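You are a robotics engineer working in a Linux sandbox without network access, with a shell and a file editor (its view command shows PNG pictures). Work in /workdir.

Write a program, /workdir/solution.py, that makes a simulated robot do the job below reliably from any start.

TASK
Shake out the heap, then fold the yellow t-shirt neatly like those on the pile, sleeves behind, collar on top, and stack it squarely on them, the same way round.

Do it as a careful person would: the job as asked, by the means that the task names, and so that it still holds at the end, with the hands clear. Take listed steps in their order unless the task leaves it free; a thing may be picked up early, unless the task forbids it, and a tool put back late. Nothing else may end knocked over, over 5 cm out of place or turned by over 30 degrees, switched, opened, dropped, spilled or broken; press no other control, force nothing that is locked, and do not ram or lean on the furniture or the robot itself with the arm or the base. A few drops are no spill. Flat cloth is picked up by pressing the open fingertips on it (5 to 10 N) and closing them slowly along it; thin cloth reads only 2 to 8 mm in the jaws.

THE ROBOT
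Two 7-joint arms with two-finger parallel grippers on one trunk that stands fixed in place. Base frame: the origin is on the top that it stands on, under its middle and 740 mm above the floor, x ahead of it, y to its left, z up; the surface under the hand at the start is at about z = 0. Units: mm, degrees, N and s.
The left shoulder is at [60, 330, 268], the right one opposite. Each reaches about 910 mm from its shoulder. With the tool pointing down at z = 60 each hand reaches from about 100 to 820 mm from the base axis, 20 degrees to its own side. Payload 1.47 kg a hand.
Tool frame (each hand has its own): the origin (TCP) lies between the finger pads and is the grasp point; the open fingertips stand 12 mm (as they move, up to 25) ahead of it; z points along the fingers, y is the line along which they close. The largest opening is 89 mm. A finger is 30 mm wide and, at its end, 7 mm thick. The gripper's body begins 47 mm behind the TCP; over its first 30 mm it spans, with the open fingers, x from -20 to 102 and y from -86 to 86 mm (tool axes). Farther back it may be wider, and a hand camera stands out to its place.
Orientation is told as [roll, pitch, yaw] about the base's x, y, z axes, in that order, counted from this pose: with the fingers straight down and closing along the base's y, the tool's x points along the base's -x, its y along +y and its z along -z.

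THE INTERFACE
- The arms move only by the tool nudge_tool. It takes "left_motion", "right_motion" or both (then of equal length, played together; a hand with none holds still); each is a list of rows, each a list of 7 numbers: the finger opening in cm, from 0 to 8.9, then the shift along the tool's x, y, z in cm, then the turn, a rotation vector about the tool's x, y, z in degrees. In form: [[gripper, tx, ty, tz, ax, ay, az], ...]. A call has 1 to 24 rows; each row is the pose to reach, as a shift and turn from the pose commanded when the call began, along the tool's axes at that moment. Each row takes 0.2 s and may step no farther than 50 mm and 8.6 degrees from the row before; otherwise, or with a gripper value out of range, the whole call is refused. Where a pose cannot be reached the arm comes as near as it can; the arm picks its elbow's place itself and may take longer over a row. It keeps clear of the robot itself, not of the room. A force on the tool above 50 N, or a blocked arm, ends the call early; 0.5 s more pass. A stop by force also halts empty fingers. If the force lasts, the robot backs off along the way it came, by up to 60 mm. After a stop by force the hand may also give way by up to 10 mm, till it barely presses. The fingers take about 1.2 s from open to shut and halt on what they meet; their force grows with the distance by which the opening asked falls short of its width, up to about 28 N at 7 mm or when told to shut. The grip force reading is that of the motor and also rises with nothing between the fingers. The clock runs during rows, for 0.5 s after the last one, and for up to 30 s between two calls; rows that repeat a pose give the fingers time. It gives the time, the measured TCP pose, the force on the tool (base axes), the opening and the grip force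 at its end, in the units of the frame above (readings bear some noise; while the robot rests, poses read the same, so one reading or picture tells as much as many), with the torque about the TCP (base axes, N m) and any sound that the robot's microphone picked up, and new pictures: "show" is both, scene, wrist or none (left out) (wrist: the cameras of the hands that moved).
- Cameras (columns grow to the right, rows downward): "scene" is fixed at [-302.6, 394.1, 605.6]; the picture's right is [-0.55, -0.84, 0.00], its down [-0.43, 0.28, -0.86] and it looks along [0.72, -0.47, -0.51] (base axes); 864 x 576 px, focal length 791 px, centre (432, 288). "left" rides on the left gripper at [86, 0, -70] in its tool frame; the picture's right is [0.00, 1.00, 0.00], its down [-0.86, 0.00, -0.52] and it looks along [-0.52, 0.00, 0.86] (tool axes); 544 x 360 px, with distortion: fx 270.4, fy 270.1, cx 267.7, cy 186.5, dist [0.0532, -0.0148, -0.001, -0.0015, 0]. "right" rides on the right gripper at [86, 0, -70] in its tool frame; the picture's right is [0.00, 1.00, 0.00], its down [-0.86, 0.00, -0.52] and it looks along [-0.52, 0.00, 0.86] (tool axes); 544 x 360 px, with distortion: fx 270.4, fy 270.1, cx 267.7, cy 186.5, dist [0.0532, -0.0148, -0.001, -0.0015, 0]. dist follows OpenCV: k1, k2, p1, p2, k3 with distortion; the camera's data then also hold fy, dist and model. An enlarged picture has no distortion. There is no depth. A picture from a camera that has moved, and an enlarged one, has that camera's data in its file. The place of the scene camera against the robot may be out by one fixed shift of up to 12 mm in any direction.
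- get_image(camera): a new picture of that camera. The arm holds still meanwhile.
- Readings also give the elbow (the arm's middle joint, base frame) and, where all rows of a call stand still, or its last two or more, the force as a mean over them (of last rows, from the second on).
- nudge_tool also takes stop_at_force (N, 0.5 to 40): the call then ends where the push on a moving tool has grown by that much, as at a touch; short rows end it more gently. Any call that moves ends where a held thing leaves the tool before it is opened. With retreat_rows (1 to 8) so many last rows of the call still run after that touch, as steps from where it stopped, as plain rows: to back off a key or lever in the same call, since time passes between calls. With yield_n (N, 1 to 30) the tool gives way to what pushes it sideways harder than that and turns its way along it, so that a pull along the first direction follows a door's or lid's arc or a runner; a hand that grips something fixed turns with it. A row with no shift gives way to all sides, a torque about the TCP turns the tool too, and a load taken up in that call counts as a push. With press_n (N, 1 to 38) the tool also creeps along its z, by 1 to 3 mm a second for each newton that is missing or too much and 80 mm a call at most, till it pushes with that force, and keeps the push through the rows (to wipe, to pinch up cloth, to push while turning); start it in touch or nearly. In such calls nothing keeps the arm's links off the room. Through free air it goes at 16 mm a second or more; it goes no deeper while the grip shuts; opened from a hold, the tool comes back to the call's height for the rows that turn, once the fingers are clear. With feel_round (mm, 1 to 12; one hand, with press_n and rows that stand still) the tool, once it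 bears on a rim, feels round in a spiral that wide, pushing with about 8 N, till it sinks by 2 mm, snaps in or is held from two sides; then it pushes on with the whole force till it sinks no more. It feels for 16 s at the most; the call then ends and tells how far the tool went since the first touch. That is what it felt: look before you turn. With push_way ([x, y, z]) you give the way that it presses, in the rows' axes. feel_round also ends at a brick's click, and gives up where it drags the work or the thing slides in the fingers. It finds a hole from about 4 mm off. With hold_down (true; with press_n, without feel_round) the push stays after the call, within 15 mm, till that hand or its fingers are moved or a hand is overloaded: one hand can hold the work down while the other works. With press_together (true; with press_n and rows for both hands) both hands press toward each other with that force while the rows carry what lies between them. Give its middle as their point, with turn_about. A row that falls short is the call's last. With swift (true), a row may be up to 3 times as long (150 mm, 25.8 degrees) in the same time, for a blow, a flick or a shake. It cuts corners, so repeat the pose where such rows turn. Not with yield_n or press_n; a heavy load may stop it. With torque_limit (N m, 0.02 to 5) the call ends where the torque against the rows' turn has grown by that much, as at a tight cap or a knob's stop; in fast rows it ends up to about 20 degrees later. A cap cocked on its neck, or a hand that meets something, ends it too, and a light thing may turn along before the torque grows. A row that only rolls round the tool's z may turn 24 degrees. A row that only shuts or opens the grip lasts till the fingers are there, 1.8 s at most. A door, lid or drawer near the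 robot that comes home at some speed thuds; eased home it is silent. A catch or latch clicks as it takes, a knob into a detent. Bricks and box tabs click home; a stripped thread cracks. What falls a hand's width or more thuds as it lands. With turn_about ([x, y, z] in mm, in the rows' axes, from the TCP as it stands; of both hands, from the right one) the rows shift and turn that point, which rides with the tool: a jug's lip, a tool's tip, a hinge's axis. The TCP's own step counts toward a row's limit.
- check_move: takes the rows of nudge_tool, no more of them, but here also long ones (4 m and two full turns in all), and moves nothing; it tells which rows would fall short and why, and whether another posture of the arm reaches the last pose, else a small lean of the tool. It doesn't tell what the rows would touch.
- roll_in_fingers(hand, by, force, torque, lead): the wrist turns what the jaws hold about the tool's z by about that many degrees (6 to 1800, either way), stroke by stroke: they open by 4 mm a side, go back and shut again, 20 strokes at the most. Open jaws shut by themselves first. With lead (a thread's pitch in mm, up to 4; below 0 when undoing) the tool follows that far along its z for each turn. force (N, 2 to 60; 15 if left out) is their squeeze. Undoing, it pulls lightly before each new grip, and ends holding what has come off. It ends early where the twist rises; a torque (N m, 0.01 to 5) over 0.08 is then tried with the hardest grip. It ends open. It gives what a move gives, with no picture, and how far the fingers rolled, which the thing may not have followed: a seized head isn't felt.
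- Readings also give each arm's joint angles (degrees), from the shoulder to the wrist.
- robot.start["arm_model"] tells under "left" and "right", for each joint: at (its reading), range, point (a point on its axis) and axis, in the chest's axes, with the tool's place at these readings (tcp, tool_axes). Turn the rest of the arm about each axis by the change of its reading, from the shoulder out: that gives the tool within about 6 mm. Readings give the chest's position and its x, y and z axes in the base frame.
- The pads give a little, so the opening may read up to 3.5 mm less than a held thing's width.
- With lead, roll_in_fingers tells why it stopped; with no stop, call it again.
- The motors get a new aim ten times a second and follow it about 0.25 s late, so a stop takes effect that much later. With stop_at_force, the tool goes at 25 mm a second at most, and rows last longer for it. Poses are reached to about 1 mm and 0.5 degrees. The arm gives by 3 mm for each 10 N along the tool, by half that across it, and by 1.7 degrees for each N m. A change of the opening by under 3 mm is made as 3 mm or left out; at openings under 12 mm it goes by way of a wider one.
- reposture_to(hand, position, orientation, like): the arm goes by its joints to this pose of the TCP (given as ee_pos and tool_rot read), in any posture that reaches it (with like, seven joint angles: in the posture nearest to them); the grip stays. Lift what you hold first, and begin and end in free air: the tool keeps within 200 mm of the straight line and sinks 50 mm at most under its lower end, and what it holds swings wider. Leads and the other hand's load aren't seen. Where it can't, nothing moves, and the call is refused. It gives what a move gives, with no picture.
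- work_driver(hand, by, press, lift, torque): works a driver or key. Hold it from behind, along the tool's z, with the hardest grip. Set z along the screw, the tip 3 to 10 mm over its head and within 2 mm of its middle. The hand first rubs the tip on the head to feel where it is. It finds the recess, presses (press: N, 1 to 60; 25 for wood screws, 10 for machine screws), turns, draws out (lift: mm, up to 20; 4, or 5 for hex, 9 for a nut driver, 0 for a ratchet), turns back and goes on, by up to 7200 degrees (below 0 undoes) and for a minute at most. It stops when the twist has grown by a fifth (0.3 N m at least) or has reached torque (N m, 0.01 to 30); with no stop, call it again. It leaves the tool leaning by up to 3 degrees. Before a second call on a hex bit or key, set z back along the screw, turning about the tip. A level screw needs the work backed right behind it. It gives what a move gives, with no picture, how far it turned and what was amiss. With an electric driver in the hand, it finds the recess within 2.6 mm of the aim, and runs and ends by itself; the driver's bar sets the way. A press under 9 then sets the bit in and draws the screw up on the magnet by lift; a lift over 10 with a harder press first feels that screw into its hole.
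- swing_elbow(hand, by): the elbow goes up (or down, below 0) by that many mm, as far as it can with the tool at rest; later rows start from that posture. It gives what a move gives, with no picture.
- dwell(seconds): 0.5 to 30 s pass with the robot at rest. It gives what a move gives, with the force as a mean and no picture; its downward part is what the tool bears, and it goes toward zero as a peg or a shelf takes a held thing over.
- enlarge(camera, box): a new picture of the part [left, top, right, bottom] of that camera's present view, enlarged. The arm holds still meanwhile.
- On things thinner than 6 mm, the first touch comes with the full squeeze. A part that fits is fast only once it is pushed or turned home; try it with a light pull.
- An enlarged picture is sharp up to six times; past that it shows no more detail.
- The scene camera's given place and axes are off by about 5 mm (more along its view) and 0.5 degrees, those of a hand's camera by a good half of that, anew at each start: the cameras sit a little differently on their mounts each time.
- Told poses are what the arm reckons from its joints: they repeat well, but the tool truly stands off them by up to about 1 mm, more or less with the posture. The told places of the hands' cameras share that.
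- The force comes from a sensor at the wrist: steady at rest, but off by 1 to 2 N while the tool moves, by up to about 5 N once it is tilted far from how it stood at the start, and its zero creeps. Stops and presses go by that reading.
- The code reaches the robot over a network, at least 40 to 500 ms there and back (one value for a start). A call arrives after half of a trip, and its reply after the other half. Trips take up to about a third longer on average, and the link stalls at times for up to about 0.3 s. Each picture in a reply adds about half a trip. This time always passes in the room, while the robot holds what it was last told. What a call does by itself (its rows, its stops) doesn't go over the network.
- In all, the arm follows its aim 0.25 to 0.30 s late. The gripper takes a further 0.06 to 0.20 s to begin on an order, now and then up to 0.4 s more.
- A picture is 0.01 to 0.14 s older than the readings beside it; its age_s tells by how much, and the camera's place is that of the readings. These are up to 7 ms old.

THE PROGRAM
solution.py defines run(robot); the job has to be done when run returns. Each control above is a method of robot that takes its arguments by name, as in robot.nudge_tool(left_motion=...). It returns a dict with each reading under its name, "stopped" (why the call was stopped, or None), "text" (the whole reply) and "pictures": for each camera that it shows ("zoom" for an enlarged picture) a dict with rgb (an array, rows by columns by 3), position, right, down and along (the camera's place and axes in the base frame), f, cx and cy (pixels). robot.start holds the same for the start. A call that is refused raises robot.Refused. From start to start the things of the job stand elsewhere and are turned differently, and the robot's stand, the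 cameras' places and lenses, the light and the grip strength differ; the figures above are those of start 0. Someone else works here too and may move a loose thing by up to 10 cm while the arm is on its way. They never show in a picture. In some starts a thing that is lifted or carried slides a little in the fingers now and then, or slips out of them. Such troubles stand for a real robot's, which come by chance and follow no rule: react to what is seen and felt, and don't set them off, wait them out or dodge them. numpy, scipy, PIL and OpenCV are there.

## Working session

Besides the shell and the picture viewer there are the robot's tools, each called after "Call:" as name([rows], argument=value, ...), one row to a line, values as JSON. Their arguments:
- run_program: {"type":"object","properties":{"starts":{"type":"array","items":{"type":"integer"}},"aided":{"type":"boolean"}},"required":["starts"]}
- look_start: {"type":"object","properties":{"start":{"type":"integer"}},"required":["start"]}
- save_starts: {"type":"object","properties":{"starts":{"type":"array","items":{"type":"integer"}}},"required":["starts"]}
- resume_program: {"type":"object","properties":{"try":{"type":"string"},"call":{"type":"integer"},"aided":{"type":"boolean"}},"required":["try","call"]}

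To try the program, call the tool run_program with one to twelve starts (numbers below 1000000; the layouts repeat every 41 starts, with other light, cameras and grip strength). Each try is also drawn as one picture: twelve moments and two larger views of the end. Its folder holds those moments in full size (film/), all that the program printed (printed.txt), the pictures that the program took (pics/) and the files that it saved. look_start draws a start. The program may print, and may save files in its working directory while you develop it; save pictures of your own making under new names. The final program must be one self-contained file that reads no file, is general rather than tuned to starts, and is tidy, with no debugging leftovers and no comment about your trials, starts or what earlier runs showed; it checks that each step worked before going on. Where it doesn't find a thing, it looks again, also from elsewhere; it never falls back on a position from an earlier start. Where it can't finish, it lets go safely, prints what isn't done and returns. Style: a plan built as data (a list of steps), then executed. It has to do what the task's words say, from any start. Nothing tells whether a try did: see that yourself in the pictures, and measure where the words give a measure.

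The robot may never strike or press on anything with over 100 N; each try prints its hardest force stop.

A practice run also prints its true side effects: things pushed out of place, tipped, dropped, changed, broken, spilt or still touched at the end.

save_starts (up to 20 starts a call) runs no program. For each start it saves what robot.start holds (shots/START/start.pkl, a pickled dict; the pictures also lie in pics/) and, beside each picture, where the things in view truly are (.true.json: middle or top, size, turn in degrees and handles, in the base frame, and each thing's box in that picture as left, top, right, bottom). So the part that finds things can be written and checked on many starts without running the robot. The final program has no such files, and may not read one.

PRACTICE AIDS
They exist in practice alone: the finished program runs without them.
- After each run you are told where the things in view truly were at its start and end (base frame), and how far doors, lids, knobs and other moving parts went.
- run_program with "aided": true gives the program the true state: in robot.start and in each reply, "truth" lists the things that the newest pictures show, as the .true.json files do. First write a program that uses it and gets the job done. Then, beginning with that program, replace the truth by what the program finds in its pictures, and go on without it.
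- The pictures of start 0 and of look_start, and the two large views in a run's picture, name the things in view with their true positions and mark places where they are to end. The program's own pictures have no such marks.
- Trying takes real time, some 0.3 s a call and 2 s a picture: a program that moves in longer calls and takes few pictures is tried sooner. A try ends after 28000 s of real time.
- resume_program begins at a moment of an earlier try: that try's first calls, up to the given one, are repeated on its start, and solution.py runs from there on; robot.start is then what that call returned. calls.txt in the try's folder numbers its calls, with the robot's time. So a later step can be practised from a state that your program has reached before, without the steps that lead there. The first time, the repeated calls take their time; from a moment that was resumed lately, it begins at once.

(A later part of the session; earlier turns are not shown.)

View /workdir/pics/a.jpg

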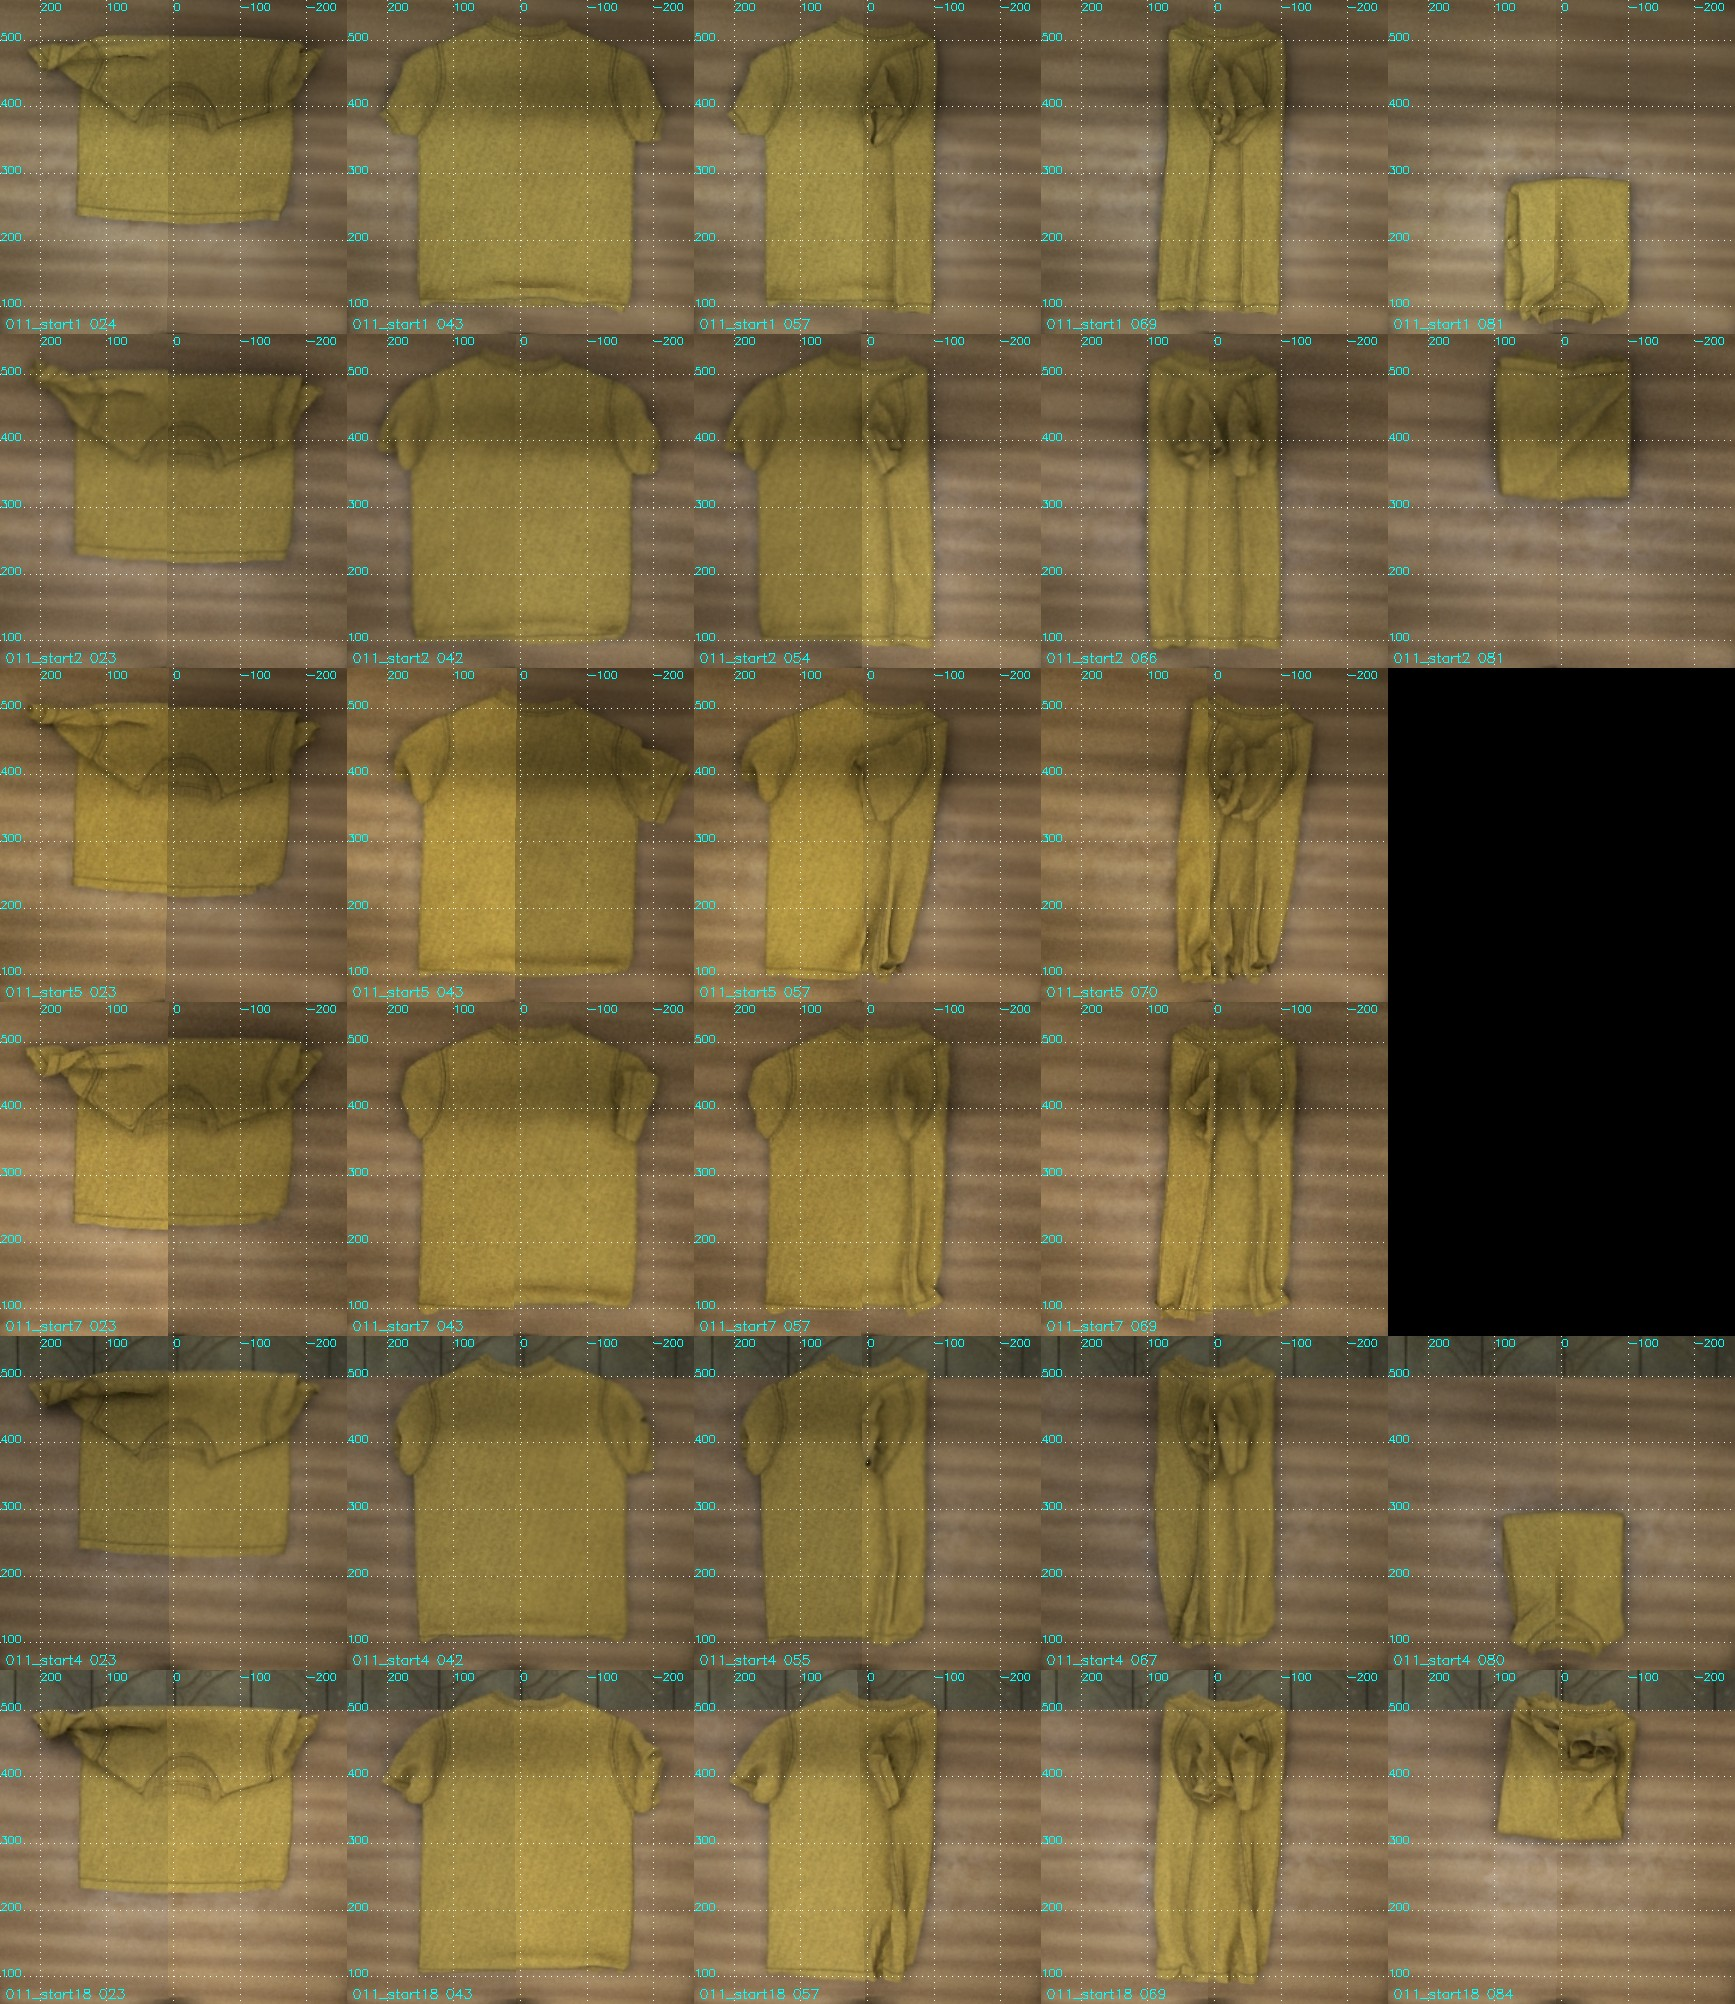

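```bash
cd /workdir; ls; ls runs | tail -15; wc -l src/* dev/*.py
```

```text
dev
pics
runs
shots
solution.py
src
start0
010_start7
010_start8
010_start9
011_start0
011_start1
011_start11
011_start18
011_start2
011_start3
011_start4
011_start5
011_start6
011_start7
011_start8
011_start9
  258 src/a_arms.py
  102 src/b_vision.py
   80 src/c_shapes.py
  169 src/d_hands.py
   83 dev/base0.py
   12 dev/chroma.py
   64 dev/dbg.py
  193 dev/e1.py
   52 dev/fake.py
   36 dev/kin.py
   11 dev/looks.py
   22 dev/off.py
   35 dev/ortho.py
    9 dev/sheet.py
    9 dev/sv.py
   10 dev/t1.py
   11 dev/t2.py
   21 dev/t3.py
   19 dev/t4.py
   32 dev/top.py
   20 dev/why.py
 1248 total
```

```bash
cd /workdir; cat src/a_arms.py src/b_vision.py
```

```text
"""Shakes out a heaped t-shirt, folds it and stacks it on a pile of folded ones.

Lengths are in mm, angles in degrees and forces in N, all in the base frame.
"""
from collections import namedtuple

import cv2
import numpy as np
from scipy import ndimage, optimize
from scipy.spatial.transform import Rotation

HANDS = ("left", "right")
SIDE = {"left": 1, "right": -1}
OTHER = {"left": "right", "right": "left"}
SHOULDER = {hand: np.array([60.0, 330.0 * SIDE[hand]]) for hand in HANDS}
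DOWN = np.diag([-1.0, 1.0, -1.0])
YAW_MIDDLE = 140
MAX_ROWS = 24
OPEN = 89
WORKPLACE_X = (-180, 630)


class Setback(Exception):
    """A step did not work; the shirt has to be looked at again."""


def heading(angle):
    return np.array([np.cos(np.radians(angle)), np.sin(np.radians(angle))])


def angle_of(vector):
    return np.degrees(np.arctan2(vector[1], vector[0]))


def unit(vector):
    return np.asarray(vector, float) / max(np.linalg.norm(vector), 1e-9)


def across(vector):
    return np.array([-vector[1], vector[0]])


def wrap(angle, middle=0.0, period=360):
    return (angle - middle + period / 2) % period - period / 2 + middle


def finger_reach(opening):
    """How far the fingertips stand ahead of the TCP at this opening."""
    return np.sqrt(55.0**2 - ((opening - 18) / 2) ** 2) - 30


class Pose(namedtuple("Pose", "x y z yaw lean_x lean_y grip")):
    """A hand's pose: the lean tips the wrist toward that horizontal direction."""

    @classmethod
    def at(cls, xy, z, yaw, lean=(0, 0), grip=0):
        return cls(xy[0], xy[1], z, yaw, lean[0], lean[1], grip)

    @property
    def xy(self):
        return np.array(self[:2])

    @property
    def place(self):
        return np.array(self[:3])

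    @property
    def lean(self):
        return np.array(self[4:6])

    @property
    def axes(self):
        tip = Rotation.from_rotvec([-self.lean_y, self.lean_x, 0], degrees=True)
        return (tip * Rotation.from_euler("z", self.yaw, degrees=True)).as_matrix() @ DOWN

    def but(self, xy=None, lean=None, **fields):
        if xy is not None:
            fields.update(x=xy[0], y=xy[1])
        if lean is not None:
            fields.update(lean_x=lean[0], lean_y=lean[1])
        return self._replace(**fields)

    def raised(self, by):
        return self._replace(z=self.z + by)


class Arm:
    """One arm's geometry, to foresee its postures and the room that it takes up."""

    HAND_BALLS = np.array([[86, 0, -70, 27], [60, 0, -105, 15], [0, 28, -75, 38], [0, -28, -75, 38], [0, 0, -130, 50],
                           [0, 0, -195, 52], [0, 0, -262, 55], [0, 0, -25, 20], [0, 0, -25, 20]], float)
    ARM_RADII = [62, 52, 52, 58, 88]
    RADII = np.r_[HAND_BALLS[:, 3], ARM_RADII]

    def __init__(self, model, chest):
        self.zero, self.limits = np.array(model["at"]), np.array(model["range"])
        self.points = np.array(model["point"]) + chest
        self.spins = np.array([unit(axis) for axis in model["axis"]])
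        self.skews = np.cross(np.eye(3), self.spins[:, None])
        self.tcp, self.tool = np.array(model["tcp"]) + chest, np.array(model["tool_axes"]).T

    def chain(self, joints):
        """The tool's place and axes, and each joint's point and axis."""
        turn, shift, points, spins = np.eye(3), np.zeros(3), [], []
        for angle, point, spin, skew in zip(np.radians(joints - self.zero), self.points, self.spins, self.skews):
            points.append(turn @ point + shift)
            spins.append(turn @ spin)
            turn = turn @ (np.eye(3) + np.sin(angle) * skew + (1 - np.cos(angle)) * skew @ skew)
            shift = points[-1] - turn @ point
        return turn @ self.tcp + shift, turn @ self.tool, np.array(points), np.array(spins)

    def step(self, joints, goal_place, goal_axes, elbow_lift=0.0):
        """The least change of the joints toward a tool pose, with a swing that raises the elbow."""
        place, axes, points, spins = self.chain(joints)
        error = np.r_[(goal_place - place) / 1000, np.cross(axes.T, goal_axes.T).sum(0) / 2]
        rates = np.hstack([np.cross(spins, place - points) / 1000, spins]).T
        swing = elbow_lift * np.r_[np.cross(spins[:3], points[3] - points[:3])[:, 2] / 1000, np.zeros(4)]
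        change = swing + rates.T @ np.linalg.solve(rates @ rates.T + 1e-5 * np.eye(6), error - rates @ swing)
        return joints + np.degrees(change), points, spins

    def elbow_raised(self, joints):
        place, axes = self.chain(joints)[:2]
        for _ in range(40):
            joints = self.step(joints, place, axes, 2.0)[0]
        return joints

    def follow(self, joints, track):
        """The joints at a track's end, the balls that cover the arm along it, and its least distance from a stop."""
        balls, slack = [], np.inf
        for pose in track:
            goal = pose.axes
            joints, points, spins = self.step(self.step(joints, pose.place, goal)[0], pose.place, goal)
            slack = min(slack, (joints - self.limits[:, 0]).min(), (self.limits[:, 1] - joints).min())
            hand = self.HAND_BALLS[:, :3].copy()
            hand[-2:, 1] = pose.grip / 2 + 22, -pose.grip / 2 - 22
            wrist, elbow = points[4], points[3]
            forearm = spins[4] * np.sign(spins[4] @ (elbow - wrist))
            balls.append(np.vstack([pose.place + hand @ goal.T, wrist + np.outer([0, 90, 180, 270], forearm), elbow]))
        return joints, np.array(balls), slack


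def fixed_balls():
    """The camera pole with its bracket, and the arms' feet and shoulders, as (x, y, z, radius)."""
    pole = [[0, 0, 20, 52], [35, 0, 65, 35]] + [[-0.25 * z, 0, 70 + z, 30] for z in range(0, 700, 50)]
    feet = [[*SHOULDER[hand], z, radius] for hand in HANDS for z, radius in ((30, 64), (110, 58), (190, 60), (268, 85))]
    return np.array(pole + feet, float)


def room_left(balls):
    """The least gap between the arms, and from them to the trunk, the table and the bounds of the workplace."""
    fixed, radii = fixed_balls(), Arm.RADII
    left, right = balls["left"], balls["right"]
    gaps = [(np.linalg.norm(left[:, :, None] - right[:, None], axis=3) - radii[:, None] - radii).min()]
    for arm in (left, right):
        hand = arm[:, :len(Arm.HAND_BALLS)]
        gaps += [(np.linalg.norm(hand[:, :, None] - fixed[:, :3], axis=3) - Arm.HAND_BALLS[:, 3:] - fixed[:, 3]).min(),
                 (arm[..., 0] - radii).min() - WORKPLACE_X[0], WORKPLACE_X[1] - (arm[..., 0] + radii).max(),
                 (hand[:, 0, 2] - radii[0]).min()]
    return min(gaps)


class Arms:
    """Moves the hands along way points given in the base frame."""

    def __init__(self, robot):
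        self.robot = robot
        self.reply = robot.start
        self.arm = {hand: Arm(robot.start["arm_model"][hand], robot.start["chest position"]) for hand in HANDS}
        self.pose = {}
        for hand in HANDS:
            width = self.width(hand)
            self.read_pose(hand, YAW_MIDDLE * SIDE[hand], min(width, OPEN) if width > 20 else 0)

    def width(self, hand):
        return self.reply[hand + "_width"]

    def read_pose(self, hand, yaw_near, grip):
        """Takes the commanded pose from the readings, allowing for the arm's give."""
        axes = Rotation.from_euler("xyz", self.reply[hand + "_tool_rot"], degrees=True).as_matrix() @ DOWN
        place = np.array(self.reply[hand + "_ee_pos"], float)
        force = np.array(self.reply[hand + "_force"], float)
        if np.linalg.norm(force) > 4:
            place -= 0.15 * (force + axes[:, 2] * (force @ axes[:, 2]))
        lean = -unit(axes[:2, 2]) * np.degrees(np.arccos(np.clip(-axes[2, 2], -1, 1)))
        spin = Pose(0, 0, 0, 0, *lean, 0).axes @ DOWN
        yaw = angle_of((spin.T @ axes @ DOWN)[:2, 0])
        self.pose[hand] = Pose(*place, wrap(yaw, yaw_near), *lean, grip)

    def joints(self, hand):
        return np.array(self.reply[hand + "_joint angles"], float)

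    def rows(self, hand, poses):
        start, rows, last = self.pose[hand], [], np.zeros(3)
        back = start.axes.T
        for pose in poses:
            turn = Rotation.from_matrix(back @ pose.axes).as_rotvec(degrees=True)
            last = min(turn, turn - 360 * unit(turn), key=lambda option: np.linalg.norm(option - last))
            rows.append([float(pose.grip) / 10, *(back @ (pose.place - start.place) / 10).tolist(), *last.tolist()])
        return rows

    def divide(self, ways, step, turn, starts=None):
        """Cuts the hands' way points into rows that they pass together."""
        tracks = {hand: [(starts or self.pose)[hand]] for hand in ways}
        for goals in zip(*ways.values()):
            legs = [(np.array(tracks[hand][-1]), np.array(goal)) for hand, goal in zip(ways, goals)]
            count = max(max(np.linalg.norm((b - a)[:3]) / step, np.linalg.norm((b - a)[3:6]) / turn) for a, b in legs)
            count = max(1, int(np.ceil(count)))
            for hand, (a, b) in zip(ways, legs):
                tracks[hand] += [Pose(*(a + (b - a) * k / count)[:6], b[6]) for k in range(1, count + 1)]
        return {hand: track[1:] for hand, track in tracks.items()}

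    def room(self, *stages):
        """The least gap on these ways, with the elbows raised between stages; a joint near its stop counts as one."""
        poses, joints, gaps = dict(self.pose), {hand: self.joints(hand) for hand in HANDS}, []
        for number, ways in enumerate(stages):
            tracks, balls = self.divide(ways, 45, 14, poses), {}
            for hand in HANDS:
                if number and hand in ways:
                    joints[hand] = self.arm[hand].elbow_raised(joints[hand])
                track = tracks.get(hand, [poses[hand]])
                joints[hand], balls[hand], slack = self.arm[hand].follow(joints[hand], track)
                poses[hand] = track[-1]
                gaps += [12 + 2 * slack] if hand in ways else []
            gaps.append(room_left(balls))
        return min(gaps)

    def raise_elbow(self, hand):
        arm, joints = self.arm[hand], self.joints(hand)
        if np.linalg.norm(arm.chain(arm.elbow_raised(joints))[2][3] - arm.chain(joints)[2][3]) > 25:
            self.reply = self.robot.swing_elbow(hand=hand, by=200)
            self.read_pose(hand, self.pose[hand].yaw, self.pose[hand].grip)

    def reachable(self, ways):
        tracks = self.divide(ways, 1e4, 60)
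        motion = {hand + "_motion": self.rows(hand, track) for hand, track in tracks.items()}
        try:
            return "fall short" not in self.robot.check_move(**motion)["text"]
        except self.robot.Refused:
            return False

    def play(self, tracks, **options):
        motion = {hand + "_motion": self.rows(hand, track) for hand, track in tracks.items()}
        self.reply = self.robot.nudge_tool(**motion, **options)
        for hand, track in tracks.items():
            self.read_pose(hand, track[-1].yaw, track[-1].grip)

    def move(self, ways, step=45, turn=7.5, show="none", **options):
        """Follows the way points; raises Setback if the hands do not get there."""
        tracks = self.divide(ways, step, turn)
        count = len(next(iter(tracks.values())))
        for part in np.array_split(np.arange(count), -(-count // MAX_ROWS)):
            piece = {hand: track[part[0]:part[-1] + 1] for hand, track in tracks.items()}
            self.play(piece, show=show if part[-1] == count - 1 else "none", **options)
            if self.reply["stopped"]:
                raise Setback(self.reply["stopped"])
            for hand, track in piece.items():
                if np.linalg.norm(self.pose[hand].place - track[-1].place) > 10:
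                    raise Setback(f"the {hand} hand did not reach its place")


def project(picture, points):
    """Picture columns and rows of base-frame points; -1 behind the camera."""
    rays = points - np.asarray(picture["position"])
    depth = rays @ np.asarray(picture["along"])
    ahead = depth > 1
    depth = np.where(ahead, depth, 1)
    x, y = rays @ np.asarray(picture["right"]) / depth, rays @ np.asarray(picture["down"]) / depth
    if picture.get("dist") is not None:
        k1, k2, p1, p2, k3 = picture["dist"]
        r = np.minimum(x * x + y * y, 2.5)
        gain = 1 + k1 * r + k2 * r**2 + k3 * r**3
        x, y = x * gain + 2 * p1 * x * y + p2 * (r + 2 * x * x), y * gain + p1 * (r + 2 * y * y) + 2 * p2 * x * y
    columns = picture["f"] * x + picture["cx"]
    rows = picture.get("fy", picture["f"]) * y + picture["cy"]
    return np.where(ahead, columns, -1).astype(np.float32), np.where(ahead, rows, -1).astype(np.float32)


class Grid:
    """A level window seen from above: rows run against x, columns against y."""

    def __init__(self, x_range, y_range, cell):
        self.corner, self.cell = np.array([x_range[1], y_range[1]], float), cell
        self.x, self.y = np.meshgrid(np.arange(x_range[1], x_range[0], -cell),
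                                     np.arange(y_range[1], y_range[0], -cell), indexing="ij")

    def points(self, z):
        return np.dstack([self.x, self.y, np.full(self.x.shape, z)])

    def places(self, mask):
        return np.column_stack([self.x[mask], self.y[mask]])

    def sample(self, layer, places):
        index = (self.corner - np.asarray(places, float)) / self.cell
        return ndimage.map_coordinates(layer, np.moveaxis(np.atleast_2d(index), -1, 0), output=float, order=1,
                                       mode="nearest")

    def fill(self, outline):
        mask = np.zeros(self.x.shape, np.uint8)
        index = (self.corner - outline)[:, ::-1] / self.cell
        return cv2.fillPoly(mask, [np.round(index * 8).astype(np.int32)], 1, shift=3) > 0


class Photo:
    """A hand camera's picture, with how yellow each pixel is against the wooden top."""

    YELLOW_OVER_WOOD = 0.43
    FINGER_ROW = 205
    BENCH = Grid((110, 330), (-380, 380), 8)

    def __init__(self, picture):
        self.picture = picture
        rgb = cv2.GaussianBlur(np.asarray(picture["rgb"], np.float32), (0, 0), 0.8) + 2
        self.light = np.log(rgb[..., 0] + rgb[..., 1])
        self.green = np.log(rgb[..., 1] / rgb[..., 0])
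        tint = self.green + np.log(rgb[..., 1] / rgb[..., 2])
        rows, columns = np.indices(tint.shape)
        height, width = tint.shape
        inside = (np.minimum(rows, height - 1 - rows) > 1) & (np.minimum(columns, width - 1 - columns) > 1)
        self.trust = (inside * np.exp(-np.hypot(columns - width / 2, rows - height / 2) / 50)).astype(np.float32)
        bench = self.BENCH.points(0)
        clear = self.pick(self.trust * (rows < self.FINGER_ROW), bench) > 0
        tints, greens, lights = (self.pick(layer, bench)[clear] for layer in (tint, self.green, self.light))
        wood = np.abs(tints - np.percentile(tints, 15)) < 0.15
        self.yellow = (tint - np.median(tints[wood])) / self.YELLOW_OVER_WOOD
        self.green -= np.median(greens[wood])
        dark = (self.light < np.median(lights[wood]) - 0.8) & (self.yellow < 0.5)
        fingers = ndimage.binary_opening((rows > self.FINGER_ROW) & (dark | (self.yellow < -0.4)), iterations=2)
        self.trust[ndimage.distance_transform_edt(~fingers) < 9] = 0

    def pick(self, layer, points):
        return cv2.remap(layer, *project(self.picture, points), cv2.INTER_LINEAR)


class TopView:
    """Photos laid together on a level plane."""

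    def __init__(self, photos, grid, z=3):
        self.photos, self.grid, self.z = photos, grid, z
        points = grid.points(z)
        self.trust = np.array([photo.pick(photo.trust, points) for photo in photos])
        self.seen = self.trust.max(0) > 0
        self.yellow = self.blend([photo.pick(photo.yellow, points) for photo in photos])
        self.green = self.blend([photo.pick(photo.green, points) for photo in photos])
        self.lights = [photo.pick(photo.light, points) for photo in photos]
        self.cloth = ndimage.binary_opening(self.seen & (self.yellow > 0.55), iterations=2)

    def blend(self, layers):
        return (np.array(layers) * self.trust).sum(0) / np.maximum(self.trust.sum(0), 1e-12)

    def patches(self, least_area=6000):
        """The separate pieces of cloth in view, the largest first."""
        labels, count = ndimage.label(self.cloth)
        areas = ndimage.sum(self.cloth, labels, range(1, count + 1)) * self.grid.cell**2
        return [ndimage.binary_fill_holes(labels == k + 1) for k in np.argsort(-areas) if areas[k] > least_area]

    def creases(self):
        """Thin dark lines, such as seams and edges, as a share of the brightness."""
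        fine, wide = 1.5 / self.grid.cell, 6 / self.grid.cell
        return self.blend([cv2.GaussianBlur(light, (0, 0), wide) - cv2.GaussianBlur(light, (0, 0), fine)
                           for light in self.lights])
```

```bash
cd /workdir; cat src/c_shapes.py src/d_hands.py
```

```text
class Frame:
    """Places on a garment: u from its collar toward its hem, v to the left of that."""

    def __init__(self, collar, angle):
        self.collar, self.angle = np.asarray(collar, float), angle
        self.along = heading(angle)
        self.side = across(self.along)

    def place(self, u, v=0.0):
        return self.collar + np.multiply.outer(u, self.along) + np.multiply.outer(v, self.side)

    def local(self, places):
        offset = np.asarray(places) - self.collar
        return offset @ self.along, offset @ self.side


class Patch:
    """One piece of cloth in a top view."""

    def __init__(self, view, mask):
        self.view, self.grid, self.mask = view, view.grid, mask
        self.places = self.grid.places(mask)
        self.rim = self.grid.places(mask & ~ndimage.binary_erosion(mask))
        self.middle = self.places.mean(0)
        self.area = len(self.places) * self.grid.cell**2
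        inner, outer = ndimage.distance_transform_edt(mask), ndimage.distance_transform_edt(~mask)
        self.depth_map = np.where(mask, inner - 0.5, 0.5 - outer) * self.grid.cell

    def depth(self, places):
        """How far inside the cloth these places are; below zero outside."""
        return self.grid.sample(self.depth_map, places)

    def tip(self, direction):
        """The part of the rim that lies farthest in that direction."""
        reach = self.rim @ unit(direction)
        return self.rim[reach > reach.max() - 3].mean(0)

    def far_ends(self):
        """The two tips that lie farthest apart."""
        ways = [heading(angle) for angle in range(0, 180, 2)]
        way = max(ways, key=lambda way: np.ptp(self.rim @ way))
        return self.tip(way), self.tip(-way)

    def inward(self, tip, by):
        """A place on the cloth that far in from a tip, and the way from there out to the tip."""
        near = self.places[np.linalg.norm(self.places - tip, axis=1) < 2 * by]
        way = unit(tip - near.mean(0))
        return tip - by * way, way

    def edge(self, start, way):
        """Where a line from a place on the cloth last leaves it."""
        line = start + np.outer(np.arange(0, 320.0), way)
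        on_cloth = np.flatnonzero(self.depth(line) > 0)
        return line[on_cloth[-1]] if len(on_cloth) else line[0]


SHIRT_LENGTH, SHIRT_HALF_WIDTH, COLLAR_HALF_WIDTH = 425, 161, 58
SHOULDER_POINT, ARMPIT = (36, 143), 185


def body_edges():
    """Points along the neck, shoulders, sides and hem of the open shirt, as (u, v)."""
    lines = [((11, 0), (8, 35), 2), ((0, COLLAR_HALF_WIDTH), SHOULDER_POINT, 7),
             ((ARMPIT + 25, SHIRT_HALF_WIDTH), (SHIRT_LENGTH - 30, SHIRT_HALF_WIDTH), 10),
             ((SHIRT_LENGTH, SHIRT_HALF_WIDTH - 35), (SHIRT_LENGTH, 10), 6)]
    half = np.vstack([np.linspace(*line) for line in lines])
    return np.vstack([half, half * [1, -1]])


def fit_outline(patch, edges, middle, angles):
    """The frame in which these (u, v) edge points best follow the patch's rim, and their misses."""
    def misses(values):
        return patch.depth(Frame(values[:2], values[2]).place(*edges.T))

    fits = [optimize.least_squares(misses, [*(patch.middle - middle * heading(angle)), angle], loss="soft_l1",
                                   f_scale=4, diff_step=1e-3, x_scale=[1, 1, 0.3], max_nfev=30) for angle in angles]
    best = min(fits, key=lambda fit: fit.cost)
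    return Frame(best.x[:2], best.x[2]), best.fun


PINCH_FORCE = 7
AMPLE_ROOM = 18
SHOULDER_TURN = 70


def wrist_and_elbow(hand, pose):
    """Roughly how far out the wrist is from the shoulder's axis, and the elbow's x."""
    tool = pose.axes[:, 2]
    flange = pose.place - 269 * tool - [*SHOULDER[hand], 268]
    out = np.array([*unit(flange[:2]), 0])
    wrist = flange - 76 * unit(np.cross(tool, np.cross(out, tool)))
    radius, span = wrist @ out, np.linalg.norm(wrist)
    bend = np.arccos(np.clip((298**2 + span**2 - 351**2) / (2 * 298 * span), -1, 1))
    return radius, SHOULDER[hand][0] + out[0] * 298 * np.cos(np.arctan2(wrist[2], radius) + bend)


def eased(hand, pose, way=(1.0, 0.0)):
    """The pose, leant along that line just enough for the arm to stay clear of its base and of what is behind."""
    way = np.asarray(way) * (1 if (pose.xy - SHOULDER[hand]) @ way >= 0 else -1)
    for lean in range(0, 44, 2):
        leant = pose.but(lean=pose.lean + lean * way)
        radius, elbow_x = wrist_and_elbow(hand, leant)
        if radius > 145 and elbow_x > -35:
            break
    return leant


def wrist_turn(hand, pose):
    """The last joint's turn from its stop, 0 to 360."""
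    out = (pose.place - 269 * pose.axes[:, 2])[:2] - SHOULDER[hand]
    return (pose.yaw - angle_of(out)) * SIDE[hand]


def camera_gap(ways):
    """A quick measure of the room between each hand's camera and the other hand."""
    gaps = []
    for poses in zip(*ways.values()):
        cameras = [pose.place + pose.axes @ [86, 0, -70] for pose in poses]
        bodies = [pose.place + pose.axes @ [0, 0, -70] for pose in poses]
        gaps += [np.linalg.norm(cameras[0] - cameras[1]) - 54]
        gaps += [np.linalg.norm(camera - body) - 65 for camera, body in zip(cameras, bodies[::-1])]
    return min(gaps)


class Hands(Arms):
    """Cloth handling with one hand or both."""

    def routes(self, goals):
        """Ways through free air to these poses: straight, or turning the hands while they are well apart."""
        def apart(hand, like, x=None):
            x = np.clip(like.x, 210, 450) if x is None else x
            return eased(hand, Pose.at((x, 170 * SIDE[hand]), 260, like.yaw, grip=goals[hand].grip))

        now = self.pose
        yield {hand: [goal] for hand, goal in goals.items()}
        yield {hand: [apart(hand, goal), goal] for hand, goal in goals.items()}
        yield {hand: [apart(hand, now[hand]), goal] for hand, goal in goals.items()}
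        yield {hand: [apart(hand, now[hand]), apart(hand, now[hand], 345), apart(hand, goal, 345), apart(hand, goal), goal]
               for hand, goal in goals.items()}

    def roomiest(self, options, stages_of=lambda option: [option]):
        """The first option with ample room, else the one with the most; None if all are too tight."""
        rated = []
        for option in options:
            stages = stages_of(option)
            rated.append((self.room(*stages), option))
            if rated[-1][0] >= AMPLE_ROOM and self.reachable(stages[0]):
                return option
        rated = sorted((pair for pair in rated if 0 < pair[0] < AMPLE_ROOM), key=lambda pair: -pair[0])
        return next((option for _, option in rated[:6] if self.reachable(stages_of(option)[0])), None)

    def travel(self, route, **options):
        """Moves empty hands through free air."""
        self.move({hand: way + way[-1:] for hand, way in route.items()}, step=60, turn=14, swift=True, **options)

    def go_to(self, goals, **options):
        route = self.roomiest(self.routes(goals))
        if route is None:
            for hand in goals:
                self.raise_elbow(hand)
            route = self.roomiest(self.routes(goals))
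        if route is None:
            raise Setback("no free way for the arms")
        self.travel(route, **options)

    def approach(self, plans, breaks=()):
        """Brings the hands over the start of the best of these plans, and returns it with its turn of the jaws.

        The breaks are the way points before which the elbows will be raised.
        """
        def stages(option):
            route, ways = option
            cuts = [0, *breaks, None]
            return [{hand: route[hand] * (start == 0) + way[start:end] for hand, way in ways.items()}
                    for start, end in zip(cuts, cuts[1:])]

        def options():
            for plan in plans:
                turned = [{}]
                for hand, way in plan.items():
                    both = [[pose.but(yaw=pose.yaw + 180 * k) for pose in way] for k in range(-4, 5)]
                    both = [way for way in both if all(8 < wrist_turn(hand, pose) < 352 for pose in way)]
                    turned = [{**ways, hand: way} for ways in turned for way in both]
                for ways in turned:
                    if len(ways) == 1 or camera_gap(ways) > 0:
                        for route in self.routes({hand: self.hover(hand, way[0]) for hand, way in ways.items()}):
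                            yield route, ways

        best = self.roomiest(options(), stages)
        if best is None:
            raise Setback("out of reach")
        self.travel(best[0])
        return best[1]

    def square_elbows(self):
        """Brings the arms back to the posture in which the elbows give way sideways, not backward."""
        for hand in HANDS:
            joints = self.joints(hand)
            if abs(joints[0] - SHOULDER_TURN) > 14:
                like = joints + (SHOULDER_TURN - joints[0]) * np.array([1, 0, -1, 0, 0, 0, 0])
                like[[1, 4]] = -4, 12
                try:
                    self.reply = self.robot.reposture_to(hand=hand, position=self.reply[hand + "_ee_pos"],
                                                         orientation=self.reply[hand + "_tool_rot"], like=like.tolist())
                except self.robot.Refused:
                    continue
                self.read_pose(hand, self.pose[hand].yaw, self.pose[hand].grip)

    @staticmethod
    def touching(xy, surface, yaw, lean=(0, 0), opening=0):
        """The pose in which the fingertips meet a level surface at this place."""
        pose = Pose.at(xy, 0, yaw, lean, opening)
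        axes = pose.axes
        tips = axes[:, 2] * finger_reach(opening)
        drop = abs(axes[2, 0]) * 15 + abs(axes[2, 1]) * (opening / 2 + 7)
        return pose.but(xy=pose.xy - tips[:2], z=surface - tips[2] + drop)

    def pinch_pose(self, hand, xy, closing, opening=40, surface=3):
        """Fingertips on the cloth at this place, closing along that line."""
        yaw = angle_of(closing) - 90
        lean = eased(hand, self.touching(xy, surface, yaw, opening=opening), across(unit(closing))).lean
        return self.touching(xy, surface, yaw, lean, opening)

    @staticmethod
    def hover(hand, pose):
        return eased(hand, pose.raised(85))

    def pinch(self, poses, force=PINCH_FORCE, slide=(0, 0)):
        """Presses the open fingertips on the cloth and closes them along it, the hands sliding meanwhile."""
        self.move({hand: [pose.raised(25), pose.raised(4)] for hand, pose in poses.items()}, step=35)
        shares = (0.3, 0.65, 1, 1) if np.any(slide) else (0,)
        self.play({hand: [self.pose[hand]] * 2 + [self.pose[hand].but(xy=self.pose[hand].xy + share * np.asarray(slide), grip=0)
                                                  for share in shares] for hand in poses}, press_n=force)
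        self.check_hold(poses)

    def check_hold(self, hands):
        for hand in hands:
            if self.width(hand) < 0.4:
                raise Setback(f"the {hand} hand holds nothing")

    def release(self, hands, opening=45):
        self.move({hand: [self.pose[hand].but(grip=opening)] for hand in hands})
        self.move({hand: [self.pose[hand].raised(20), self.hover(hand, self.pose[hand])] for hand in hands})

    def photos(self, poses):
        self.go_to(poses, show="wrist")
        return [Photo(self.reply["pictures"][hand]) for hand in poses]
```

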